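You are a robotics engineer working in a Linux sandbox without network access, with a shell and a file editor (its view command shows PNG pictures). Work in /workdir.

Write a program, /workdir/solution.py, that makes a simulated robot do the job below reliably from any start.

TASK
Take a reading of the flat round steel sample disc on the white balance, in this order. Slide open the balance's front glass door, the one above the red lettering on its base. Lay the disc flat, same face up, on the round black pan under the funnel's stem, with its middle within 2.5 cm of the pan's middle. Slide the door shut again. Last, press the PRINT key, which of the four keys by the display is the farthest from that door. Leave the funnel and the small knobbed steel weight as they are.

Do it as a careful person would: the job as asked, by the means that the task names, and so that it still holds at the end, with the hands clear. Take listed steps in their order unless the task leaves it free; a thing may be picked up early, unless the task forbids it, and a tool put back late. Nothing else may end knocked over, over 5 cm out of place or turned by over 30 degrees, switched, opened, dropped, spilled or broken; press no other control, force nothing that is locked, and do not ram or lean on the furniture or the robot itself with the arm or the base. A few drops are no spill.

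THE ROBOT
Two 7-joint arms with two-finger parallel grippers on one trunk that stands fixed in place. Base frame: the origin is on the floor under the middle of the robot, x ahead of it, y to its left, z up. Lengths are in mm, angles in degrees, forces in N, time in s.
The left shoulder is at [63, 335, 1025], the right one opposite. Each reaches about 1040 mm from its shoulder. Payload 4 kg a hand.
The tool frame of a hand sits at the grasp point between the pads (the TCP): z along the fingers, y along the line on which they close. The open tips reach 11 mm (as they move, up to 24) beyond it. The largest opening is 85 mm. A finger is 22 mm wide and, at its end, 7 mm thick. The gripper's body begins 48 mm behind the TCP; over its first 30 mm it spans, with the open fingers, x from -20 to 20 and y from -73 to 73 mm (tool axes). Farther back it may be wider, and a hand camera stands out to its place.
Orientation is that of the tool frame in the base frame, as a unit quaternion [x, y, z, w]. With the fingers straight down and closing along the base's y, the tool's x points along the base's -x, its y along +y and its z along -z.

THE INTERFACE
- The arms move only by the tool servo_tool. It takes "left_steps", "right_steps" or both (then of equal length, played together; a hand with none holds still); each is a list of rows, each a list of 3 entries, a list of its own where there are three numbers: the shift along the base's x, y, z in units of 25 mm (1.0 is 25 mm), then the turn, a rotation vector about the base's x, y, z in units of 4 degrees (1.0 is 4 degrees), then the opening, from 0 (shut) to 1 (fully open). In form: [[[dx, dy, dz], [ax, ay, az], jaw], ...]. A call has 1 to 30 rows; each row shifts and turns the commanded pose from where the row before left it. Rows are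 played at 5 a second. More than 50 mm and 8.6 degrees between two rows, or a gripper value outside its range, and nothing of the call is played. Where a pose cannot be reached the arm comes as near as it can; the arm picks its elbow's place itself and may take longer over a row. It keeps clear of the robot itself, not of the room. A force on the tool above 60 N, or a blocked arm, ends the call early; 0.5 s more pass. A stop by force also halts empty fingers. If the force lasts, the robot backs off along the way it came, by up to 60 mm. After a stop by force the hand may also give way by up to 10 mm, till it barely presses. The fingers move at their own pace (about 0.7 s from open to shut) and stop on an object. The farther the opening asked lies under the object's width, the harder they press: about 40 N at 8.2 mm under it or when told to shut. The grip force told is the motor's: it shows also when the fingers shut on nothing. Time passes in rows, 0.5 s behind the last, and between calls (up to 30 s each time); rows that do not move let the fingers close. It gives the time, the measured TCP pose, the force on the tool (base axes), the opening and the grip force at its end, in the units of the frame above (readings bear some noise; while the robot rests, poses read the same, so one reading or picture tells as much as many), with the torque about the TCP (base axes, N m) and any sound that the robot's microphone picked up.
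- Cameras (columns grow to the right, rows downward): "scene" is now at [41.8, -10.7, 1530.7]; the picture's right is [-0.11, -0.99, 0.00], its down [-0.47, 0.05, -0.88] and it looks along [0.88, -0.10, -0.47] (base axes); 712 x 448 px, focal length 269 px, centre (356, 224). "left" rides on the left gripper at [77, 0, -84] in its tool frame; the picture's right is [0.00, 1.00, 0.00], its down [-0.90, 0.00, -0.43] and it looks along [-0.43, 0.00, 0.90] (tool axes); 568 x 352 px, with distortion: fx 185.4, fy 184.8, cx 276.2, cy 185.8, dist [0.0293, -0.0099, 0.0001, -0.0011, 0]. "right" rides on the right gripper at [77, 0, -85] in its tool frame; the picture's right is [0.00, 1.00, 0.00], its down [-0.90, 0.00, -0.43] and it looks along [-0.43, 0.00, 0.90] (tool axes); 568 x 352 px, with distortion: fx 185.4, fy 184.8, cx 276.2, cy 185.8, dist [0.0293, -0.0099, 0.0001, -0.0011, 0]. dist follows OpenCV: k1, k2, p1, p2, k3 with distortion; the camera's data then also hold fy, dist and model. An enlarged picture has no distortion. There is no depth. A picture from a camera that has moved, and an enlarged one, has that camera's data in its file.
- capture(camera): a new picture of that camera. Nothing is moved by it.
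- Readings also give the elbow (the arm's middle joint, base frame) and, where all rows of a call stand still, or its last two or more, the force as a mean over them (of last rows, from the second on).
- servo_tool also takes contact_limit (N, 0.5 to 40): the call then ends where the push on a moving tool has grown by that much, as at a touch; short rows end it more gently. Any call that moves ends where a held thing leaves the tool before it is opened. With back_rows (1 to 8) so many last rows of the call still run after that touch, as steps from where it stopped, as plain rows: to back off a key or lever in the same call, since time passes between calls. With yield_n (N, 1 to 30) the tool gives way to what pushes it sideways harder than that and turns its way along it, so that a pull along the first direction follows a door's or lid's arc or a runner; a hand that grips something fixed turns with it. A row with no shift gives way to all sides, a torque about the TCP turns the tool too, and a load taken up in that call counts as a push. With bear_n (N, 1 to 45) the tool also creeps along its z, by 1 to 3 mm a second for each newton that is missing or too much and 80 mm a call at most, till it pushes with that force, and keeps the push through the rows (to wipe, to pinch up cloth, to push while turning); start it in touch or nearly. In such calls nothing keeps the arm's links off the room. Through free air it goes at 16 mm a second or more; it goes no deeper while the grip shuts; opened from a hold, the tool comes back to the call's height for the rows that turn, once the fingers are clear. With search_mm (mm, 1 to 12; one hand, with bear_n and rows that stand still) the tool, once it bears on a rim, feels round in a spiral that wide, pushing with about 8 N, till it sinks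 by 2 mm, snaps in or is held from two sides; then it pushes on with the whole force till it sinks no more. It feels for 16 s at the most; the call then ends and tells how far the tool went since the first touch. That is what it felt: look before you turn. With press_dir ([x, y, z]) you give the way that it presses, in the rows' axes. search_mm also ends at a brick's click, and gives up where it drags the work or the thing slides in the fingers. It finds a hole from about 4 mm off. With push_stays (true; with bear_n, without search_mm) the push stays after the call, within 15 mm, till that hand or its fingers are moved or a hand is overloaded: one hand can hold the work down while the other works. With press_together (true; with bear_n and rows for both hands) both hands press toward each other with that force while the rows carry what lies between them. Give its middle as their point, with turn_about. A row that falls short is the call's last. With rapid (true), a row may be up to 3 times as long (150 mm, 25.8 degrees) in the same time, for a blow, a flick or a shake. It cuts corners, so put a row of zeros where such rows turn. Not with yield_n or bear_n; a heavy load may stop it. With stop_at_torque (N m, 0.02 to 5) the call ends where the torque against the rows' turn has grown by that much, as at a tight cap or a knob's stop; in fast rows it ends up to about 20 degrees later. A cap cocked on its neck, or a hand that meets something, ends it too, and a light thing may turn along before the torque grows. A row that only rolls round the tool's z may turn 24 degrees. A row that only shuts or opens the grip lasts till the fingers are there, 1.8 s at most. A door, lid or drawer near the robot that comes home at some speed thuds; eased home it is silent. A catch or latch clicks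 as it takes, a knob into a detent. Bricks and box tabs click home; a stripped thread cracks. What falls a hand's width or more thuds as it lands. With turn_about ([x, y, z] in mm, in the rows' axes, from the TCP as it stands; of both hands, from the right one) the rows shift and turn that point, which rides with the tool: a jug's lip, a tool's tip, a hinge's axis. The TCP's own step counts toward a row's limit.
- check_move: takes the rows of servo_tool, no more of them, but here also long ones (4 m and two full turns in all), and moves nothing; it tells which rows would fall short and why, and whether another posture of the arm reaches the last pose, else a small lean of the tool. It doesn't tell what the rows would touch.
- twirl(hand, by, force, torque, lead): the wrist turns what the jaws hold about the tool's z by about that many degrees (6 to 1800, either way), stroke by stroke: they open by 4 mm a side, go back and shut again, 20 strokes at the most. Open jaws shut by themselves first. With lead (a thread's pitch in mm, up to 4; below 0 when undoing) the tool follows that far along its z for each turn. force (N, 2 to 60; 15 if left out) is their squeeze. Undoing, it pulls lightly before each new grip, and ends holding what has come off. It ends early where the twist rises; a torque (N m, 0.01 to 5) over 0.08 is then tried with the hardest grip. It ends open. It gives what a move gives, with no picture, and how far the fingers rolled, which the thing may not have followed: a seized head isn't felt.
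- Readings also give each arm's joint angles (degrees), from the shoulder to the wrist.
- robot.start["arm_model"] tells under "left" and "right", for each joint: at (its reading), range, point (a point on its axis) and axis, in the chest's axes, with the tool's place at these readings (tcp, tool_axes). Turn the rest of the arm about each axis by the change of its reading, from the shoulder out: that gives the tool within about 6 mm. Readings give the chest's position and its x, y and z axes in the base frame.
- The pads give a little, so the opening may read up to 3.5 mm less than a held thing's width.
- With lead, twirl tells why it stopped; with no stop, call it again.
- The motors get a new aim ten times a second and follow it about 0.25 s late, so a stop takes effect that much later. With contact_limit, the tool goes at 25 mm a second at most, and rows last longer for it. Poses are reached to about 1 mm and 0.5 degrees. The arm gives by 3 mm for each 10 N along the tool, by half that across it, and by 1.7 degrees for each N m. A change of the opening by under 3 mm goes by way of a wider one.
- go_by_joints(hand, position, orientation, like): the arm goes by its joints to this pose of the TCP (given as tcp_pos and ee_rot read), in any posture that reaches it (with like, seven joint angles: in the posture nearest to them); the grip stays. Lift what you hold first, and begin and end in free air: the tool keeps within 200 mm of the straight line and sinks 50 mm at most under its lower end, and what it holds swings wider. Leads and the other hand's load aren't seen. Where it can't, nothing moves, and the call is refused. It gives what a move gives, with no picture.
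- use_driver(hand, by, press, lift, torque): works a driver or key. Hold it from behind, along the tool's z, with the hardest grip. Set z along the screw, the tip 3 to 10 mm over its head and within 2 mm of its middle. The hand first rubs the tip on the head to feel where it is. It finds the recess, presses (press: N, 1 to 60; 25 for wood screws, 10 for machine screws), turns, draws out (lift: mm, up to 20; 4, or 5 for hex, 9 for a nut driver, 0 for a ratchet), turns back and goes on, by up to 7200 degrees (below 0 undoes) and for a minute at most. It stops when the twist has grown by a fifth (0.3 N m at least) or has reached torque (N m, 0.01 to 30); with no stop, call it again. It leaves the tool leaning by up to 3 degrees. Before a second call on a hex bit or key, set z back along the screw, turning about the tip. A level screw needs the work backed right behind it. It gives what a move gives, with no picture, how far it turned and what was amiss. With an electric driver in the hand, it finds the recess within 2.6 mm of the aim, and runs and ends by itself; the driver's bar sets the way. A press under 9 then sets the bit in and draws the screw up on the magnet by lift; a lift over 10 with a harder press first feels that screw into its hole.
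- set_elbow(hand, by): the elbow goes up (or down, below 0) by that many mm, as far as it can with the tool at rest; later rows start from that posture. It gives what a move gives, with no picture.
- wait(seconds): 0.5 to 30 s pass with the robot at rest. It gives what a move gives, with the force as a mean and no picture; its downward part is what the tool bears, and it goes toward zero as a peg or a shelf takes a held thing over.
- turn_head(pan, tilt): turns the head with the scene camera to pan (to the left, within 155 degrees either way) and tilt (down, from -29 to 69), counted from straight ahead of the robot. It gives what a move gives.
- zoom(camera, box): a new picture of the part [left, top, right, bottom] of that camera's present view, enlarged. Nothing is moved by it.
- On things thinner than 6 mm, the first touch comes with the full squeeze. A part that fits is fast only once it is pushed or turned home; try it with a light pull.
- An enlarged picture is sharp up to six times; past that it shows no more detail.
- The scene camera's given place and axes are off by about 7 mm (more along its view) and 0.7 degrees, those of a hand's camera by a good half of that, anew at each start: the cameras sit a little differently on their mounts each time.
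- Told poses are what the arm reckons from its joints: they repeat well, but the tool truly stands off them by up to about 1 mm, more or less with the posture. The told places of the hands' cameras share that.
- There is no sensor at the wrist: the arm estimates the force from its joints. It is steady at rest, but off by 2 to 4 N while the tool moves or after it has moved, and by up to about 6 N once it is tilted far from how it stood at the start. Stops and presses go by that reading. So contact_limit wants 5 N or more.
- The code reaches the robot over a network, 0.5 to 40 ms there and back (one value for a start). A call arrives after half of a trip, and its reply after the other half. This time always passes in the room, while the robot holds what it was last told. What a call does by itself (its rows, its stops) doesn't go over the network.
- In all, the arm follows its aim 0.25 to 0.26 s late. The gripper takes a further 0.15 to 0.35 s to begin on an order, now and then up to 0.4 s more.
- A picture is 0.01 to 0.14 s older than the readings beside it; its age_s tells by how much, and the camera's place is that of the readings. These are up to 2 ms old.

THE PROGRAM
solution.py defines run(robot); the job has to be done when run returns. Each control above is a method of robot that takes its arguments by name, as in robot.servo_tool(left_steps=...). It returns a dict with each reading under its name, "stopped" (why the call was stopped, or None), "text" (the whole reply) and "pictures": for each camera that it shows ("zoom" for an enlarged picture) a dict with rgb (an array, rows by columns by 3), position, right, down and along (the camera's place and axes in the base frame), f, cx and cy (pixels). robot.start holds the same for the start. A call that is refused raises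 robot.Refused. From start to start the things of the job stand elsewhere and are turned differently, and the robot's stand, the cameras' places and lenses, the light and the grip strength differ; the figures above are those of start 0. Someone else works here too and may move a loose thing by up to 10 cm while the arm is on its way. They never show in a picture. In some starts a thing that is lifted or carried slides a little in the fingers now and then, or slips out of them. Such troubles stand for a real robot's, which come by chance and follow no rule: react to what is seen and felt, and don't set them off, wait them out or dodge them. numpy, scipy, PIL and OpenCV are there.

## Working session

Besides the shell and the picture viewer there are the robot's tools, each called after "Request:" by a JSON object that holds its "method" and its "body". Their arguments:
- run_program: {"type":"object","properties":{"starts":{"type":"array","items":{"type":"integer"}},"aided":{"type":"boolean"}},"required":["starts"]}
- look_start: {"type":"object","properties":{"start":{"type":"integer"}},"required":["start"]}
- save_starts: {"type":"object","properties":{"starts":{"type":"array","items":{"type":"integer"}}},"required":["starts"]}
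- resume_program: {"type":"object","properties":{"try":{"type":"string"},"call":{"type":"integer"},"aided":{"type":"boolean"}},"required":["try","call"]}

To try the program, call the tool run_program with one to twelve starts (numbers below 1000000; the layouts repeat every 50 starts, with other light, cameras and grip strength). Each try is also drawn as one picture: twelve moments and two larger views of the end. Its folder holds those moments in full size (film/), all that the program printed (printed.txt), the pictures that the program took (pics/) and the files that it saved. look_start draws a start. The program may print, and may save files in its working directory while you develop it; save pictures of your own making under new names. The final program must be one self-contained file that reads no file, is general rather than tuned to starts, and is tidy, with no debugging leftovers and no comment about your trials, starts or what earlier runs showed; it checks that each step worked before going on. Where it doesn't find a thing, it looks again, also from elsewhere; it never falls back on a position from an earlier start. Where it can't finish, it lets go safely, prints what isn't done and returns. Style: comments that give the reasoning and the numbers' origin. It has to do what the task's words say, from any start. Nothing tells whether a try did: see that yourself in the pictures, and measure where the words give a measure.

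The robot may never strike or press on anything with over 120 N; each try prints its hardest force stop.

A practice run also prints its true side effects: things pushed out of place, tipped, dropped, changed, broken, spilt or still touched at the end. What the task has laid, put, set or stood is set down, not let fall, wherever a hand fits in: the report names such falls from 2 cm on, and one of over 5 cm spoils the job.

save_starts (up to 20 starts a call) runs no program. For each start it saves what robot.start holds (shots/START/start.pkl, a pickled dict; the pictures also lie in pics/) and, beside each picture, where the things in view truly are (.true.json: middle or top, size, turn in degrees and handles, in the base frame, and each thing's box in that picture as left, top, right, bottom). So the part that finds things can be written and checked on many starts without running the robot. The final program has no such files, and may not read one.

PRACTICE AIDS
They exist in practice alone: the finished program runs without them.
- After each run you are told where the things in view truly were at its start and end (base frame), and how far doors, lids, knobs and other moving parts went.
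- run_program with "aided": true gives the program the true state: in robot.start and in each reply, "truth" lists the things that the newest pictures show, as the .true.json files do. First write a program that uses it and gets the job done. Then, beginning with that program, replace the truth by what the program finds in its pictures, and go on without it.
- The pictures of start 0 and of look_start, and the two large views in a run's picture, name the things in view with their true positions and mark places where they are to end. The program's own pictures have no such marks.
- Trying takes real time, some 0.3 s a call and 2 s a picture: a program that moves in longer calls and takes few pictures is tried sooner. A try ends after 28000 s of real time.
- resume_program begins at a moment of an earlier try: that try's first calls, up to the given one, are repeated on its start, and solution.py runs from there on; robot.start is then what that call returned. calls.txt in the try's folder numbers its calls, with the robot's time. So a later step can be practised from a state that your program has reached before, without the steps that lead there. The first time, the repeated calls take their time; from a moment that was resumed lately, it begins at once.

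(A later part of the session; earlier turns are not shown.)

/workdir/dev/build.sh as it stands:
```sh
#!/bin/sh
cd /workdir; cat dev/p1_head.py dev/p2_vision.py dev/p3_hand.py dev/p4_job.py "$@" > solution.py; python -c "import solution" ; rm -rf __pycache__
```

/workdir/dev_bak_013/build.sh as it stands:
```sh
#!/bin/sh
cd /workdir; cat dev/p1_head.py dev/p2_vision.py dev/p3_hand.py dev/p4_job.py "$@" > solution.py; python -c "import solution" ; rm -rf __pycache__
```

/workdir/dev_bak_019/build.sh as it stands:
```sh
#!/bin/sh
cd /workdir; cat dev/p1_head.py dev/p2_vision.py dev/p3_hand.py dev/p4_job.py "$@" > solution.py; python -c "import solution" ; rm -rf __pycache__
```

```bash
cd /workdir; cmp solution.py dev/final_v3.py && cmp solution.py runs/028_start6003/solution.py && echo same
ls runs/028_start6314/pics | tail -8; for s in 6003 6213 6314 6618; do echo == $s; tail -4 runs/028_start$s/calls.txt; done
python - <<'EOF'
import glob, os
from PIL import Image, ImageDraw
runs = sorted(glob.glob('runs/028_start*'))
W, H = 320, 220
sheet = Image.new('RGB', (4*W, 3*H))
for i, r in enumerate(runs):
    z = sorted(f for f in glob.glob(r + '/pics/*.png') if 'zoom' in f)
    im = Image.open(z[-1]).convert('RGB'); im.thumbnail((W, H))
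    ImageDraw.Draw(im).text((3, 3), r[-4:] + ' ' + os.path.basename(z[-1]), fill=(255, 255, 0))
    sheet.paste(im, (i % 4 * W, i // 4 * H))
sheet.save('/tmp/last_pan_028.png')
EOF
```

```text
same
084_zoom.json
084_zoom.png
091_zoom.json
091_zoom.png
101_zoom.json
101_zoom.png
111_zoom.json
111_zoom.png
== 6003
84 122.5 s servo_tool
85 125.2 s servo_tool
86 126.4 s servo_tool
87 128.9 s servo_tool
== 6213
88 126.9 s servo_tool
89 129.7 s servo_tool
90 130.8 s servo_tool
91 133.3 s servo_tool
== 6314
110 149.2 s servo_tool
111 152.2 s servo_tool
112 153.3 s servo_tool
113 155.8 s servo_tool
== 6618
119 164.5 s servo_tool
120 167.4 s servo_tool
121 168.6 s servo_tool
122 171.1 s servo_tool
```

View /tmp/last_pan_028.png

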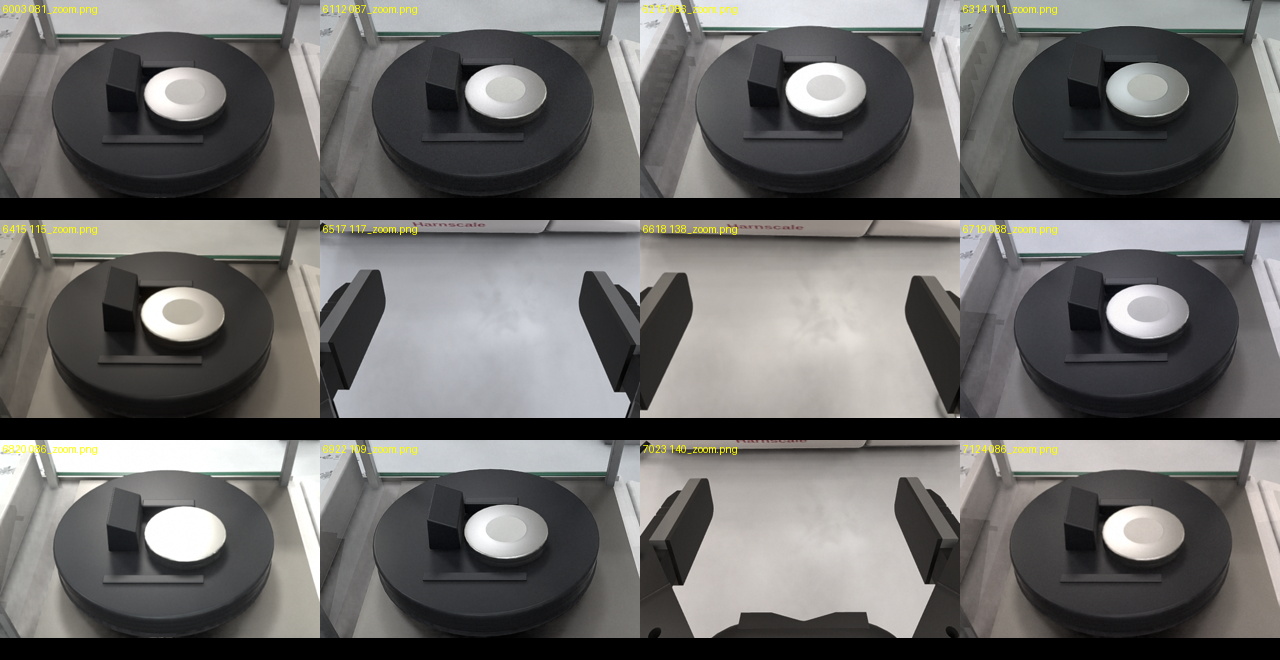

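```bash
cd /workdir; python - <<'EOF'
import glob, os
from PIL import Image, ImageDraw
W, H = 320, 200
sheet = Image.new('RGB', (4*W, 3*H))
for j, s in enumerate((6517, 6618, 7023)):
    z = sorted(f for f in glob.glob(f'runs/028_start{s}/pics/*.png') if 'zoom' in f)[-4:]
    for i, f in enumerate(z):
        im = Image.open(f).convert('RGB'); im.thumbnail((W, H))
        ImageDraw.Draw(im).text((3, 3), f'{s} ' + os.path.basename(f), fill=(255, 255, 0))
        sheet.paste(im, (i * W, j * H))
sheet.save('/tmp/last_pan_028b.png')
EOF
tail -3 runs/028_start6820/calls.txt; cp dev/probe_key.py solution.py
```

```text
89 132.4 s servo_tool
90 133.6 s servo_tool
91 136.2 s servo_tool
```

View /tmp/last_pan_028b.png

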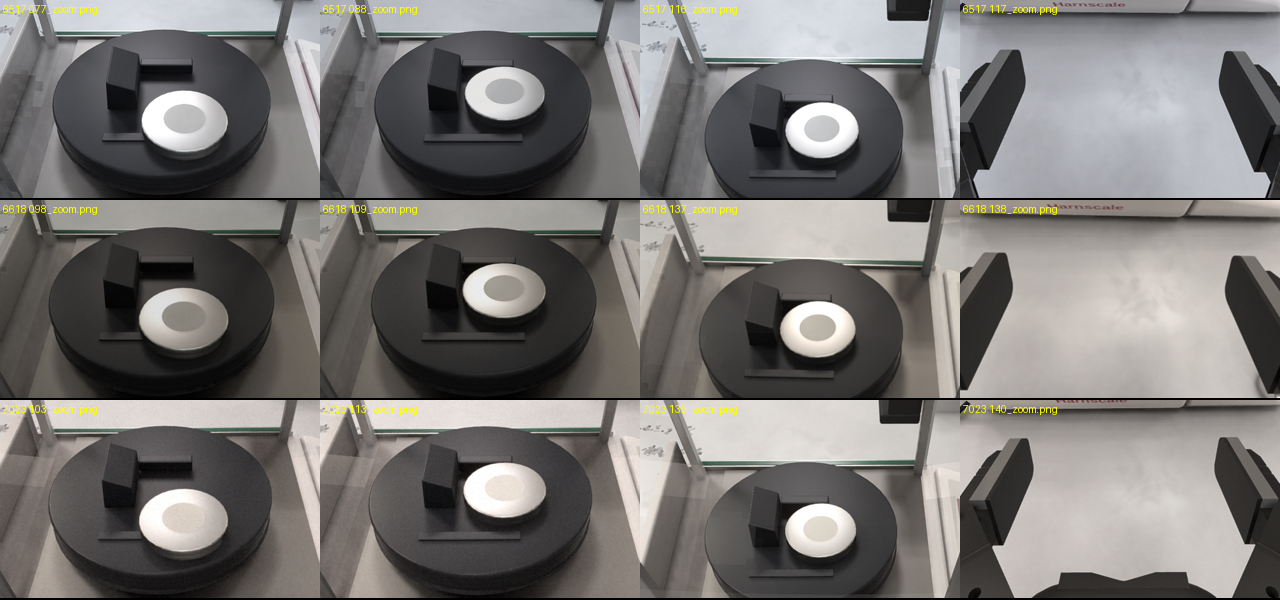

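Request:
{"method": "resume_program", "body": {"try": "028_start6003", "call": 85, "aided": true}}

```text
start 6003: the program ran to its end; ended at 125 s after 2 calls; force stops 0; side effects: balance print is still touched; picture: runs/029_start6003/film.png
truly, at the start (base frame, mm): balance front door middle [742.0, 70.0, 1099.0], slid to 0.0 (shut 0.0, open 160.0); steel sample disc middle [542.0, 13.0, 914.0], turned -2.0 degrees; middle of the weighing pan top [825.0, 66.0, 1006.0], turned -90.0 degrees; steel check weight middle [580.0, -119.0, 930.0], turned -90.0 degrees
truly, at the end (base frame, mm): balance front door middle [742.0, 70.0, 1099.0], slid to 0.0 (shut 0.0, open 160.0); steel sample disc middle [827.0, 65.0, 1010.0], turned 28.0 degrees; middle of the weighing pan top [825.0, 66.0, 1006.0], turned -90.0 degrees; balance calibrate key middle [857.0, -105.0, 959.0], slid to -0.0 (shut 0.0, open 2.0); glass vial middle [1010.0, -228.0, 942.0], turned -90.0 degrees; analytical balance middle [837.0, 42.0, 1072.0], turned -90.0 degrees; glass vial middle [1010.0, -256.0, 942.0], turned -53.0 degrees; glass vial middle [1043.0, -228.0, 942.0], turned 21.0 degrees; weighing pan middle [837.0, 79.0, 998.0], slid to 0.2 (shut 0.0, open 3.0); glass vial middle [1009.0, -285.0, 942.0], turned -16.0 degrees; balance far door middle [934.0, 66.0, 1089.0], slid to 0.0 (shut 0.0, open 160.0); glass vial middle [1042.0, -257.0, 942.0], turned 58.0 degrees; glass vial middle [1075.0, -229.0, 942.0], turned 132.0 degrees; glass vial middle [1042.0, -285.0, 942.0], turned 95.0 degrees; glass vial middle [1075.0, -257.0, 942.0], turned 169.0 degrees; glass vial middle [1108.0, -229.0, 942.0], turned -117.0 degrees
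truly, parts that move: balance front door slides from 0 (shut) to 160 (open) mm: 0 at the start, 0 to 160 on the way, 0 at the end; sample number dial turns from 0 (shut) to 180 (open) degrees: 0 at the start, 0 to 0 on the way, 0 at the end; weighing pan slides from 0 (shut) to 3 (open) mm: 0 at the start, 0 to 0.4 on the way, 0.2 at the end; balance far door slides from 0 (shut) to 160 (open) mm: 0 at the start, 0 to 0 on the way, 0 at the end; balance calibrate key slides from 0 (shut) to 2 (open) mm: -0 at the start, -0 to -0 on the way, -0 at the end
heard click L [300.0, 570.6, 1209.6] [-0.3, 0.2, 0.7] R [886.9, -113.5, 982.7] [-3.2, -2.2, 7.1]
own [{'name': 'steel sample disc', 'centre': [827.0, 65.0, 1010.0], 'yaw': 28.0, 'tilt': 0, 'foot_top_z': [1006.0, 1014.0]}]
own zoom [{'name': 'steel sample disc', 'centre': [827.0, 65.0, 1010.0], 'yaw': 28.0, 'tilt': 0, 'foot_top_z': [1006.0, 1014.0]}]
```

Request:
{"method": "resume_program", "body": {"try": "028_start6213", "call": 89, "aided": true}}

```text
start 6213: the program ran to its end; ended at 130 s after 2 calls; force stops 0; side effects: balance print is still touched; picture: runs/030_start6213/film.png
truly, at the start (base frame, mm): balance front door middle [592.0, 120.0, 1099.0], slid to 0.0 (shut 0.0, open 160.0); steel sample disc middle [515.0, -232.0, 914.0], turned 39.0 degrees; middle of the weighing pan top [675.0, 116.0, 1006.0], turned -90.0 degrees; balance print key middle [747.0, -55.0, 959.0], slid to -0.0 (shut 0.0, open 2.0); red stop button middle [487.0, 555.0, 1117.0], slid to 0.0 (shut 0.0, open 5.0); sample number dial middle [445.0, 647.0, 1050.0], turned to 0.0 degrees (shut 0.0, open 180.0); control pendant plug middle [325.0, 600.0, 922.0], turned -90.0 degrees; control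 pendant cord middle [347.0, 582.0, 919.0]; steel check weight middle [430.0, -326.0, 930.0], turned -90.0 degrees; control pendant middle [585.0, 662.0, 1020.0], turned -74.0 degrees; balance power key middle [627.0, -55.0, 959.0], slid to -0.0 (shut 0.0, open 2.0); analytical balance plug middle [545.0, 420.0, 922.0], turned -90.0 degrees; balance tare key middle [667.0, -55.0, 959.0], slid to -0.0 (shut 0.0, open 2.0); pendant data plug middle [624.0, 538.0, 935.0], turned -74.0 degrees; analytical balance cord middle [528.0, 352.0, 919.0]; balance calibrate key middle [707.0, -55.0, 959.0], slid to -0.0 (shut 0.0, open 2.0)
truly, at the end (base frame, mm): balance front door middle [592.0, 120.0, 1099.0], slid to 0.0 (shut 0.0, open 160.0); steel sample disc middle [677.0, 115.0, 1010.0], turned 116.0 degrees; middle of the weighing pan top [675.0, 116.0, 1006.0], turned -90.0 degrees; balance calibrate key middle [707.0, -55.0, 959.0], slid to -0.0 (shut 0.0, open 2.0); glass vial middle [860.0, -178.0, 942.0], turned -90.0 degrees; analytical balance middle [687.0, 92.0, 1072.0], turned -90.0 degrees; glass vial middle [860.0, -206.0, 942.0], turned -53.0 degrees; glass vial middle [893.0, -178.0, 942.0], turned 21.0 degrees; weighing pan middle [687.0, 129.0, 998.0], slid to 0.2 (shut 0.0, open 3.0); red stop button middle [487.0, 555.0, 1117.0], slid to 0.0 (shut 0.0, open 5.0); glass vial middle [892.0, -207.0, 942.0], turned 58.0 degrees; glass vial middle [859.0, -235.0, 942.0], turned -16.0 degrees; balance far door middle [784.0, 116.0, 1089.0], slid to 0.0 (shut 0.0, open 160.0); glass vial middle [925.0, -179.0, 942.0], turned 132.0 degrees; sample number dial middle [445.0, 647.0, 1050.0], turned to 0.0 degrees (shut 0.0, open 180.0); glass vial middle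 [892.0, -235.0, 942.0], turned 95.0 degrees
truly, parts that move: balance front door slides from 0 (shut) to 160 (open) mm: 0 at the start, 0 to 160 on the way, 0 at the end; balance print key slides from 0 (shut) to 2 (open) mm: -0 at the start, -0 to 1.2 on the way, 1.2 at the end; red stop button slides from 0 (shut) to 5 (open) mm: 0 at the start, 0 to 0 on the way, 0 at the end; sample number dial turns from 0 (shut) to 180 (open) degrees: 0 at the start, 0 to 0 on the way, 0 at the end; balance power key slides from 0 (shut) to 2 (open) mm: -0 at the start, -0 to -0 on the way, -0 at the end; balance tare key slides from 0 (shut) to 2 (open) mm: -0 at the start, -0 to -0 on the way, -0 at the end; balance calibrate key slides from 0 (shut) to 2 (open) mm: -0 at the start, -0 to -0 on the way, -0 at the end; weighing pan slides from 0 (shut) to 3 (open) mm: 0 at the start, 0 to 0.3 on the way, 0.2 at the end
heard click L [300.5, 569.9, 1209.6] [1.1, -1.9, 1.4] R [746.6, -64.3, 984.7] [-2.0, -1.7, 6.6]
own [{'name': 'steel sample disc', 'centre': [677.0, 115.0, 1010.0], 'yaw': 116.0, 'tilt': 0, 'foot_top_z': [1006.0, 1014.0]}]
own zoom [{'name': 'steel sample disc', 'centre': [677.0, 115.0, 1010.0], 'yaw': 116.0, 'tilt': 0, 'foot_top_z': [1006.0, 1014.0]}]
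```

Request:
{"method": "resume_program", "body": {"try": "028_start6314", "call": 111, "aided": true}}

```text
start 6314: the program ran to its end; ended at 152 s after 2 calls; force stops 0; side effects: balance print is still touched; picture: runs/031_start6314/film.png
truly, at the start (base frame, mm): balance front door middle [592.0, 20.0, 1099.0], slid to 0.0 (shut 0.0, open 160.0); steel sample disc middle [275.0, 110.0, 914.0], turned 103.0 degrees; middle of the weighing pan top [675.0, 16.0, 1006.0], turned -90.0 degrees; steel check weight middle [430.0, -111.0, 930.0], turned -90.0 degrees; red stop button middle [487.0, 455.0, 1117.0], slid to 0.0 (shut 0.0, open 5.0); analytical balance cord middle [528.0, 252.0, 919.0]; balance power key middle [627.0, -155.0, 959.0], slid to -0.0 (shut 0.0, open 2.0); analytical balance plug middle [545.0, 320.0, 922.0], turned -90.0 degrees; balance data plug middle [642.0, 174.0, 941.0], turned -90.0 degrees; balance tare key middle [667.0, -155.0, 959.0], slid to -0.0 (shut 0.0, open 2.0); weighing pan middle [687.0, 29.0, 998.0], slid to 0.0 (shut 0.0, open 3.0); analytical balance middle [687.0, -8.0, 1072.0], turned -90.0 degrees; control pendant cord middle [347.0, 482.0, 919.0]; sample number dial middle [445.0, 547.0, 1050.0], turned to 0.0 degrees (shut 0.0, open 180.0); balance calibrate key middle [707.0, -155.0, 959.0], slid to -0.0 (shut 0.0, open 2.0); control pendant plug middle [325.0, 500.0, 922.0], turned -90.0 degrees
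truly, at the end (base frame, mm): balance front door middle [592.0, 20.0, 1099.0], slid to 0.0 (shut 0.0, open 160.0); steel sample disc middle [676.0, 15.0, 1010.0], turned 110.0 degrees; middle of the weighing pan top [675.0, 16.0, 1006.0], turned -90.0 degrees; balance calibrate key middle [707.0, -155.0, 959.0], slid to -0.0 (shut 0.0, open 2.0); glass vial middle [860.0, -278.0, 942.0], turned -90.0 degrees; analytical balance middle [687.0, -8.0, 1072.0], turned -90.0 degrees; glass vial middle [860.0, -306.0, 942.0], turned -53.0 degrees; glass vial middle [893.0, -278.0, 942.0], turned 21.0 degrees; weighing pan middle [687.0, 29.0, 998.0], slid to 0.2 (shut 0.0, open 3.0); glass vial middle [892.0, -307.0, 942.0], turned 58.0 degrees; glass vial middle [859.0, -335.0, 942.0], turned -16.0 degrees; balance far door middle [784.0, 16.0, 1089.0], slid to 0.0 (shut 0.0, open 160.0); sample number dial middle [445.0, 547.0, 1050.0], turned to 0.0 degrees (shut 0.0, open 180.0); glass vial middle [925.0, -279.0, 942.0], turned 132.0 degrees; glass vial middle [892.0, -335.0, 942.0], turned 95.0 degrees; red stop button middle [487.0, 455.0, 1117.0], slid to 0.0 (shut 0.0, open 5.0)
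truly, parts that move: balance front door slides from 0 (shut) to 160 (open) mm: 0 at the start, 0 to 160 on the way, 0 at the end; red stop button slides from 0 (shut) to 5 (open) mm: 0 at the start, 0 to 0 on the way, 0 at the end; balance power key slides from 0 (shut) to 2 (open) mm: -0 at the start, -0 to -0 on the way, -0 at the end; balance tare key slides from 0 (shut) to 2 (open) mm: -0 at the start, -0 to -0 on the way, -0 at the end; weighing pan slides from 0 (shut) to 3 (open) mm: 0 at the start, 0 to 0.5 on the way, 0.2 at the end; sample number dial turns from 0 (shut) to 180 (open) degrees: 0 at the start, 0 to 0 on the way, 0 at the end; balance calibrate key slides from 0 (shut) to 2 (open) mm: -0 at the start, -0 to -0 on the way, -0 at the end; balance far door slides from 0 (shut) to 160 (open) mm: 0 at the start, 0 to 0 on the way, 0 at the end
heard click L [299.7, 568.9, 1209.2] [-0.7, 1.2, -0.3] R [745.3, -165.5, 984.5] [-2.0, -0.9, 1.2]
own [{'name': 'steel sample disc', 'centre': [676.0, 15.0, 1010.0], 'yaw': 110.0, 'tilt': 0, 'foot_top_z': [1006.0, 1014.0]}]
own zoom [{'name': 'steel sample disc', 'centre': [676.0, 15.0, 1010.0], 'yaw': 110.0, 'tilt': 0, 'foot_top_z': [1006.0, 1014.0]}]
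```

Request:
{"method": "resume_program", "body": {"try": "028_start6618", "call": 120, "aided": true}}

```text
start 6618: the program ran to its end; ended at 168 s after 2 calls; force stops 0; side effects: balance print is still touched; picture: runs/032_start6618/film.png
truly, at the start (base frame, mm): balance front door middle [492.0, 120.0, 1099.0], slid to 0.0 (shut 0.0, open 160.0); steel sample disc middle [425.0, 22.0, 914.0], turned -20.0 degrees; balance print key middle [647.0, -55.0, 959.0], slid to -0.0 (shut 0.0, open 2.0); red stop button middle [387.0, 555.0, 1117.0], slid to 0.0 (shut 0.0, open 5.0); sample number dial middle [345.0, 647.0, 1050.0], turned to 0.0 degrees (shut 0.0, open 180.0); control pendant plug middle [225.0, 600.0, 922.0], turned -90.0 degrees; control pendant cord middle [247.0, 582.0, 919.0]; control pendant middle [485.0, 662.0, 1020.0], turned -74.0 degrees; steel check weight middle [330.0, -48.0, 930.0], turned -90.0 degrees; balance power key middle [527.0, -55.0, 959.0], slid to -0.0 (shut 0.0, open 2.0); balance tare key middle [567.0, -55.0, 959.0], slid to -0.0 (shut 0.0, open 2.0); analytical balance plug middle [445.0, 420.0, 922.0], turned -90.0 degrees; pendant data plug middle [524.0, 539.0, 935.0], turned -74.0 degrees; balance calibrate key middle [607.0, -55.0, 959.0], slid to -0.0 (shut 0.0, open 2.0); analytical balance middle [587.0, 92.0, 1072.0], turned -90.0 degrees; weighing pan middle [587.0, 129.0, 998.0], slid to 0.0 (shut 0.0, open 3.0)
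truly, at the end (base frame, mm): balance front door middle [492.0, 120.0, 1099.0], slid to 0.0 (shut 0.0, open 160.0); steel sample disc middle [577.0, 116.0, 1010.0], turned 26.0 degrees; middle of the weighing pan top [575.0, 116.0, 1006.0], turned -90.0 degrees; balance calibrate key middle [607.0, -55.0, 959.0], slid to -0.0 (shut 0.0, open 2.0); balance tare key middle [567.0, -55.0, 959.0], slid to -0.0 (shut 0.0, open 2.0); glass vial middle [760.0, -178.0, 942.0], turned -90.0 degrees; analytical balance middle [587.0, 92.0, 1072.0], turned -90.0 degrees; glass vial middle [760.0, -206.0, 942.0], turned -53.0 degrees; glass vial middle [793.0, -178.0, 942.0], turned 21.0 degrees; weighing pan middle [587.0, 129.0, 998.0], slid to 0.2 (shut 0.0, open 3.0); balance far door middle [684.0, 117.0, 1089.0], slid to 0.0 (shut 0.0, open 160.0); glass vial middle [759.0, -235.0, 942.0], turned -16.0 degrees; glass vial middle [792.0, -207.0, 942.0], turned 58.0 degrees; glass vial middle [825.0, -179.0, 942.0], turned 132.0 degrees; glass vial middle [792.0, -235.0, 942.0], turned 95.0 degrees; glass vial middle [825.0, -207.0, 942.0], turned 169.0 degrees
truly, parts that move: balance front door slides from 0 (shut) to 160 (open) mm: 0 at the start, 0 to 160 on the way, 0 at the end; balance print key slides from 0 (shut) to 2 (open) mm: -0 at the start, -0 to 1.4 on the way, 1.4 at the end; red stop button slides from 0 (shut) to 5 (open) mm: 0 at the start, 0 to 0 on the way, 0 at the end; sample number dial turns from 0 (shut) to 180 (open) degrees: 0 at the start, 0 to 0 on the way, 0 at the end; balance power key slides from 0 (shut) to 2 (open) mm: -0 at the start, -0 to -0 on the way, -0 at the end; balance tare key slides from 0 (shut) to 2 (open) mm: -0 at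 the start, -0 to -0 on the way, -0 at the end; balance calibrate key slides from 0 (shut) to 2 (open) mm: -0 at the start, -0 to -0 on the way, -0 at the end; weighing pan slides from 0 (shut) to 3 (open) mm: 0 at the start, 0 to 0.5 on the way, 0.2 at the end
heard click L [640.6, -63.1, 984.3] [0.0, -2.8, 1.2] R [299.8, -569.9, 1209.8] [-0.1, -0.8, 0.1]
own [{'name': 'steel sample disc', 'centre': [577.0, 116.0, 1010.0], 'yaw': 26.0, 'tilt': 0, 'foot_top_z': [1006.0, 1014.0]}, {'name': 'balance print key', 'centre': [647.0, -55.0, 958.0], 'moves': 'slides', 'axis': [0.0, 0.28, -0.96], 'now': 1.3, 'shut_open': [0.0, 2.0]}]
own zoom [{'name': 'steel sample disc', 'centre': [577.0, 116.0, 1010.0], 'yaw': 26.0, 'tilt': 0, 'foot_top_z': [1006.0, 1014.0]}, {'name': 'balance print key', 'centre': [647.0, -55.0, 958.0], 'moves': 'slides', 'axis': [0.0, 0.28, -0.96], 'now': 1.4, 'shut_open': [0.0, 2.0]}]
```

Request:
{"method": "resume_program", "body": {"try": "028_start6820", "call": 89, "aided": true}}

```text
start 6820: the program ran to its end; ended at 132 s after 2 calls; force stops 0; side effects: balance print is still touched; picture: runs/033_start6820/film.png
truly, at the start (base frame, mm): balance front door middle [742.0, 70.0, 1099.0], slid to 0.0 (shut 0.0, open 160.0); steel sample disc middle [488.0, -120.0, 914.0], turned 133.0 degrees; middle of the weighing pan top [825.0, 66.0, 1006.0], turned -90.0 degrees; balance print key middle [897.0, -105.0, 959.0], slid to -0.0 (shut 0.0, open 2.0)
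truly, at the end (base frame, mm): balance front door middle [742.0, 70.0, 1099.0], slid to 0.0 (shut 0.0, open 160.0); steel sample disc middle [827.0, 65.0, 1010.0], turned -166.0 degrees; middle of the weighing pan top [825.0, 66.0, 1006.0], turned -90.0 degrees; balance calibrate key middle [857.0, -105.0, 959.0], slid to -0.0 (shut 0.0, open 2.0); balance tare key middle [817.0, -105.0, 959.0], slid to -0.0 (shut 0.0, open 2.0); balance power key middle [777.0, -105.0, 959.0], slid to -0.0 (shut 0.0, open 2.0); glass vial middle [1010.0, -228.0, 942.0], turned -90.0 degrees; analytical balance middle [837.0, 42.0, 1072.0], turned -90.0 degrees; glass vial middle [1010.0, -256.0, 942.0], turned -53.0 degrees; glass vial middle [1043.0, -228.0, 942.0], turned 21.0 degrees; weighing pan middle [837.0, 79.0, 998.0], slid to 0.2 (shut 0.0, open 3.0); glass vial middle [1009.0, -285.0, 942.0], turned -16.0 degrees; glass vial middle [1042.0, -257.0, 942.0], turned 58.0 degrees; balance far door middle [934.0, 66.0, 1089.0], slid to 0.0 (shut 0.0, open 160.0); glass vial middle [1075.0, -229.0, 942.0], turned 132.0 degrees; glass vial middle [1042.0, -285.0, 942.0], turned 95.0 degrees
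truly, parts that move: balance front door slides from 0 (shut) to 160 (open) mm: 0 at the start, 0 to 160 on the way, 0 at the end; balance print key slides from 0 (shut) to 2 (open) mm: -0 at the start, -0 to 1.5 on the way, 1.5 at the end; sample number dial turns from 0 (shut) to 180 (open) degrees: 0 at the start, 0 to 0 on the way, 0 at the end; red stop button slides from 0 (shut) to 5 (open) mm: 0 at the start, 0 to 0 on the way, 0 at the end; balance power key slides from 0 (shut) to 2 (open) mm: -0 at the start, -0 to -0 on the way, -0 at the end; balance tare key slides from 0 (shut) to 2 (open) mm: -0 at the start, -0 to -0 on the way, -0 at the end; balance calibrate key slides from 0 (shut) to 2 (open) mm: -0 at the start, -0 to -0 on the way, -0 at the end; weighing pan slides from 0 (shut) to 3 (open) mm: 0 at the start, 0 to 0.5 on the way, 0.2 at the end
heard click L [298.8, 570.9, 1209.4] [-1.0, -0.6, 1.9] R [888.2, -115.6, 982.8] [-0.1, -1.7, 6.1]
own [{'name': 'steel sample disc', 'centre': [827.0, 65.0, 1010.0], 'yaw': -166.0, 'tilt': 0, 'foot_top_z': [1006.0, 1014.0]}, {'name': 'balance print key', 'centre': [897.0, -105.0, 958.0], 'moves': 'slides', 'axis': [0.0, 0.28, -0.96], 'now': 1.5, 'shut_open': [0.0, 2.0]}]
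own zoom [{'name': 'steel sample disc', 'centre': [827.0, 65.0, 1010.0], 'yaw': -166.0, 'tilt': 0, 'foot_top_z': [1006.0, 1014.0]}, {'name': 'balance print key', 'centre': [897.0, -105.0, 958.0], 'moves': 'slides', 'axis': [0.0, 0.28, -0.96], 'now': 1.5, 'shut_open': [0.0, 2.0]}]
```

```bash
cd /workdir; sh dev/build.sh; cmp solution.py dev/final_v3.py && echo restored
```

```text
restored
```

```bash
cd /workdir; cmp solution.py dev/final_v3.py && echo "solution.py is v3"
```

```text
solution.py is v3
```

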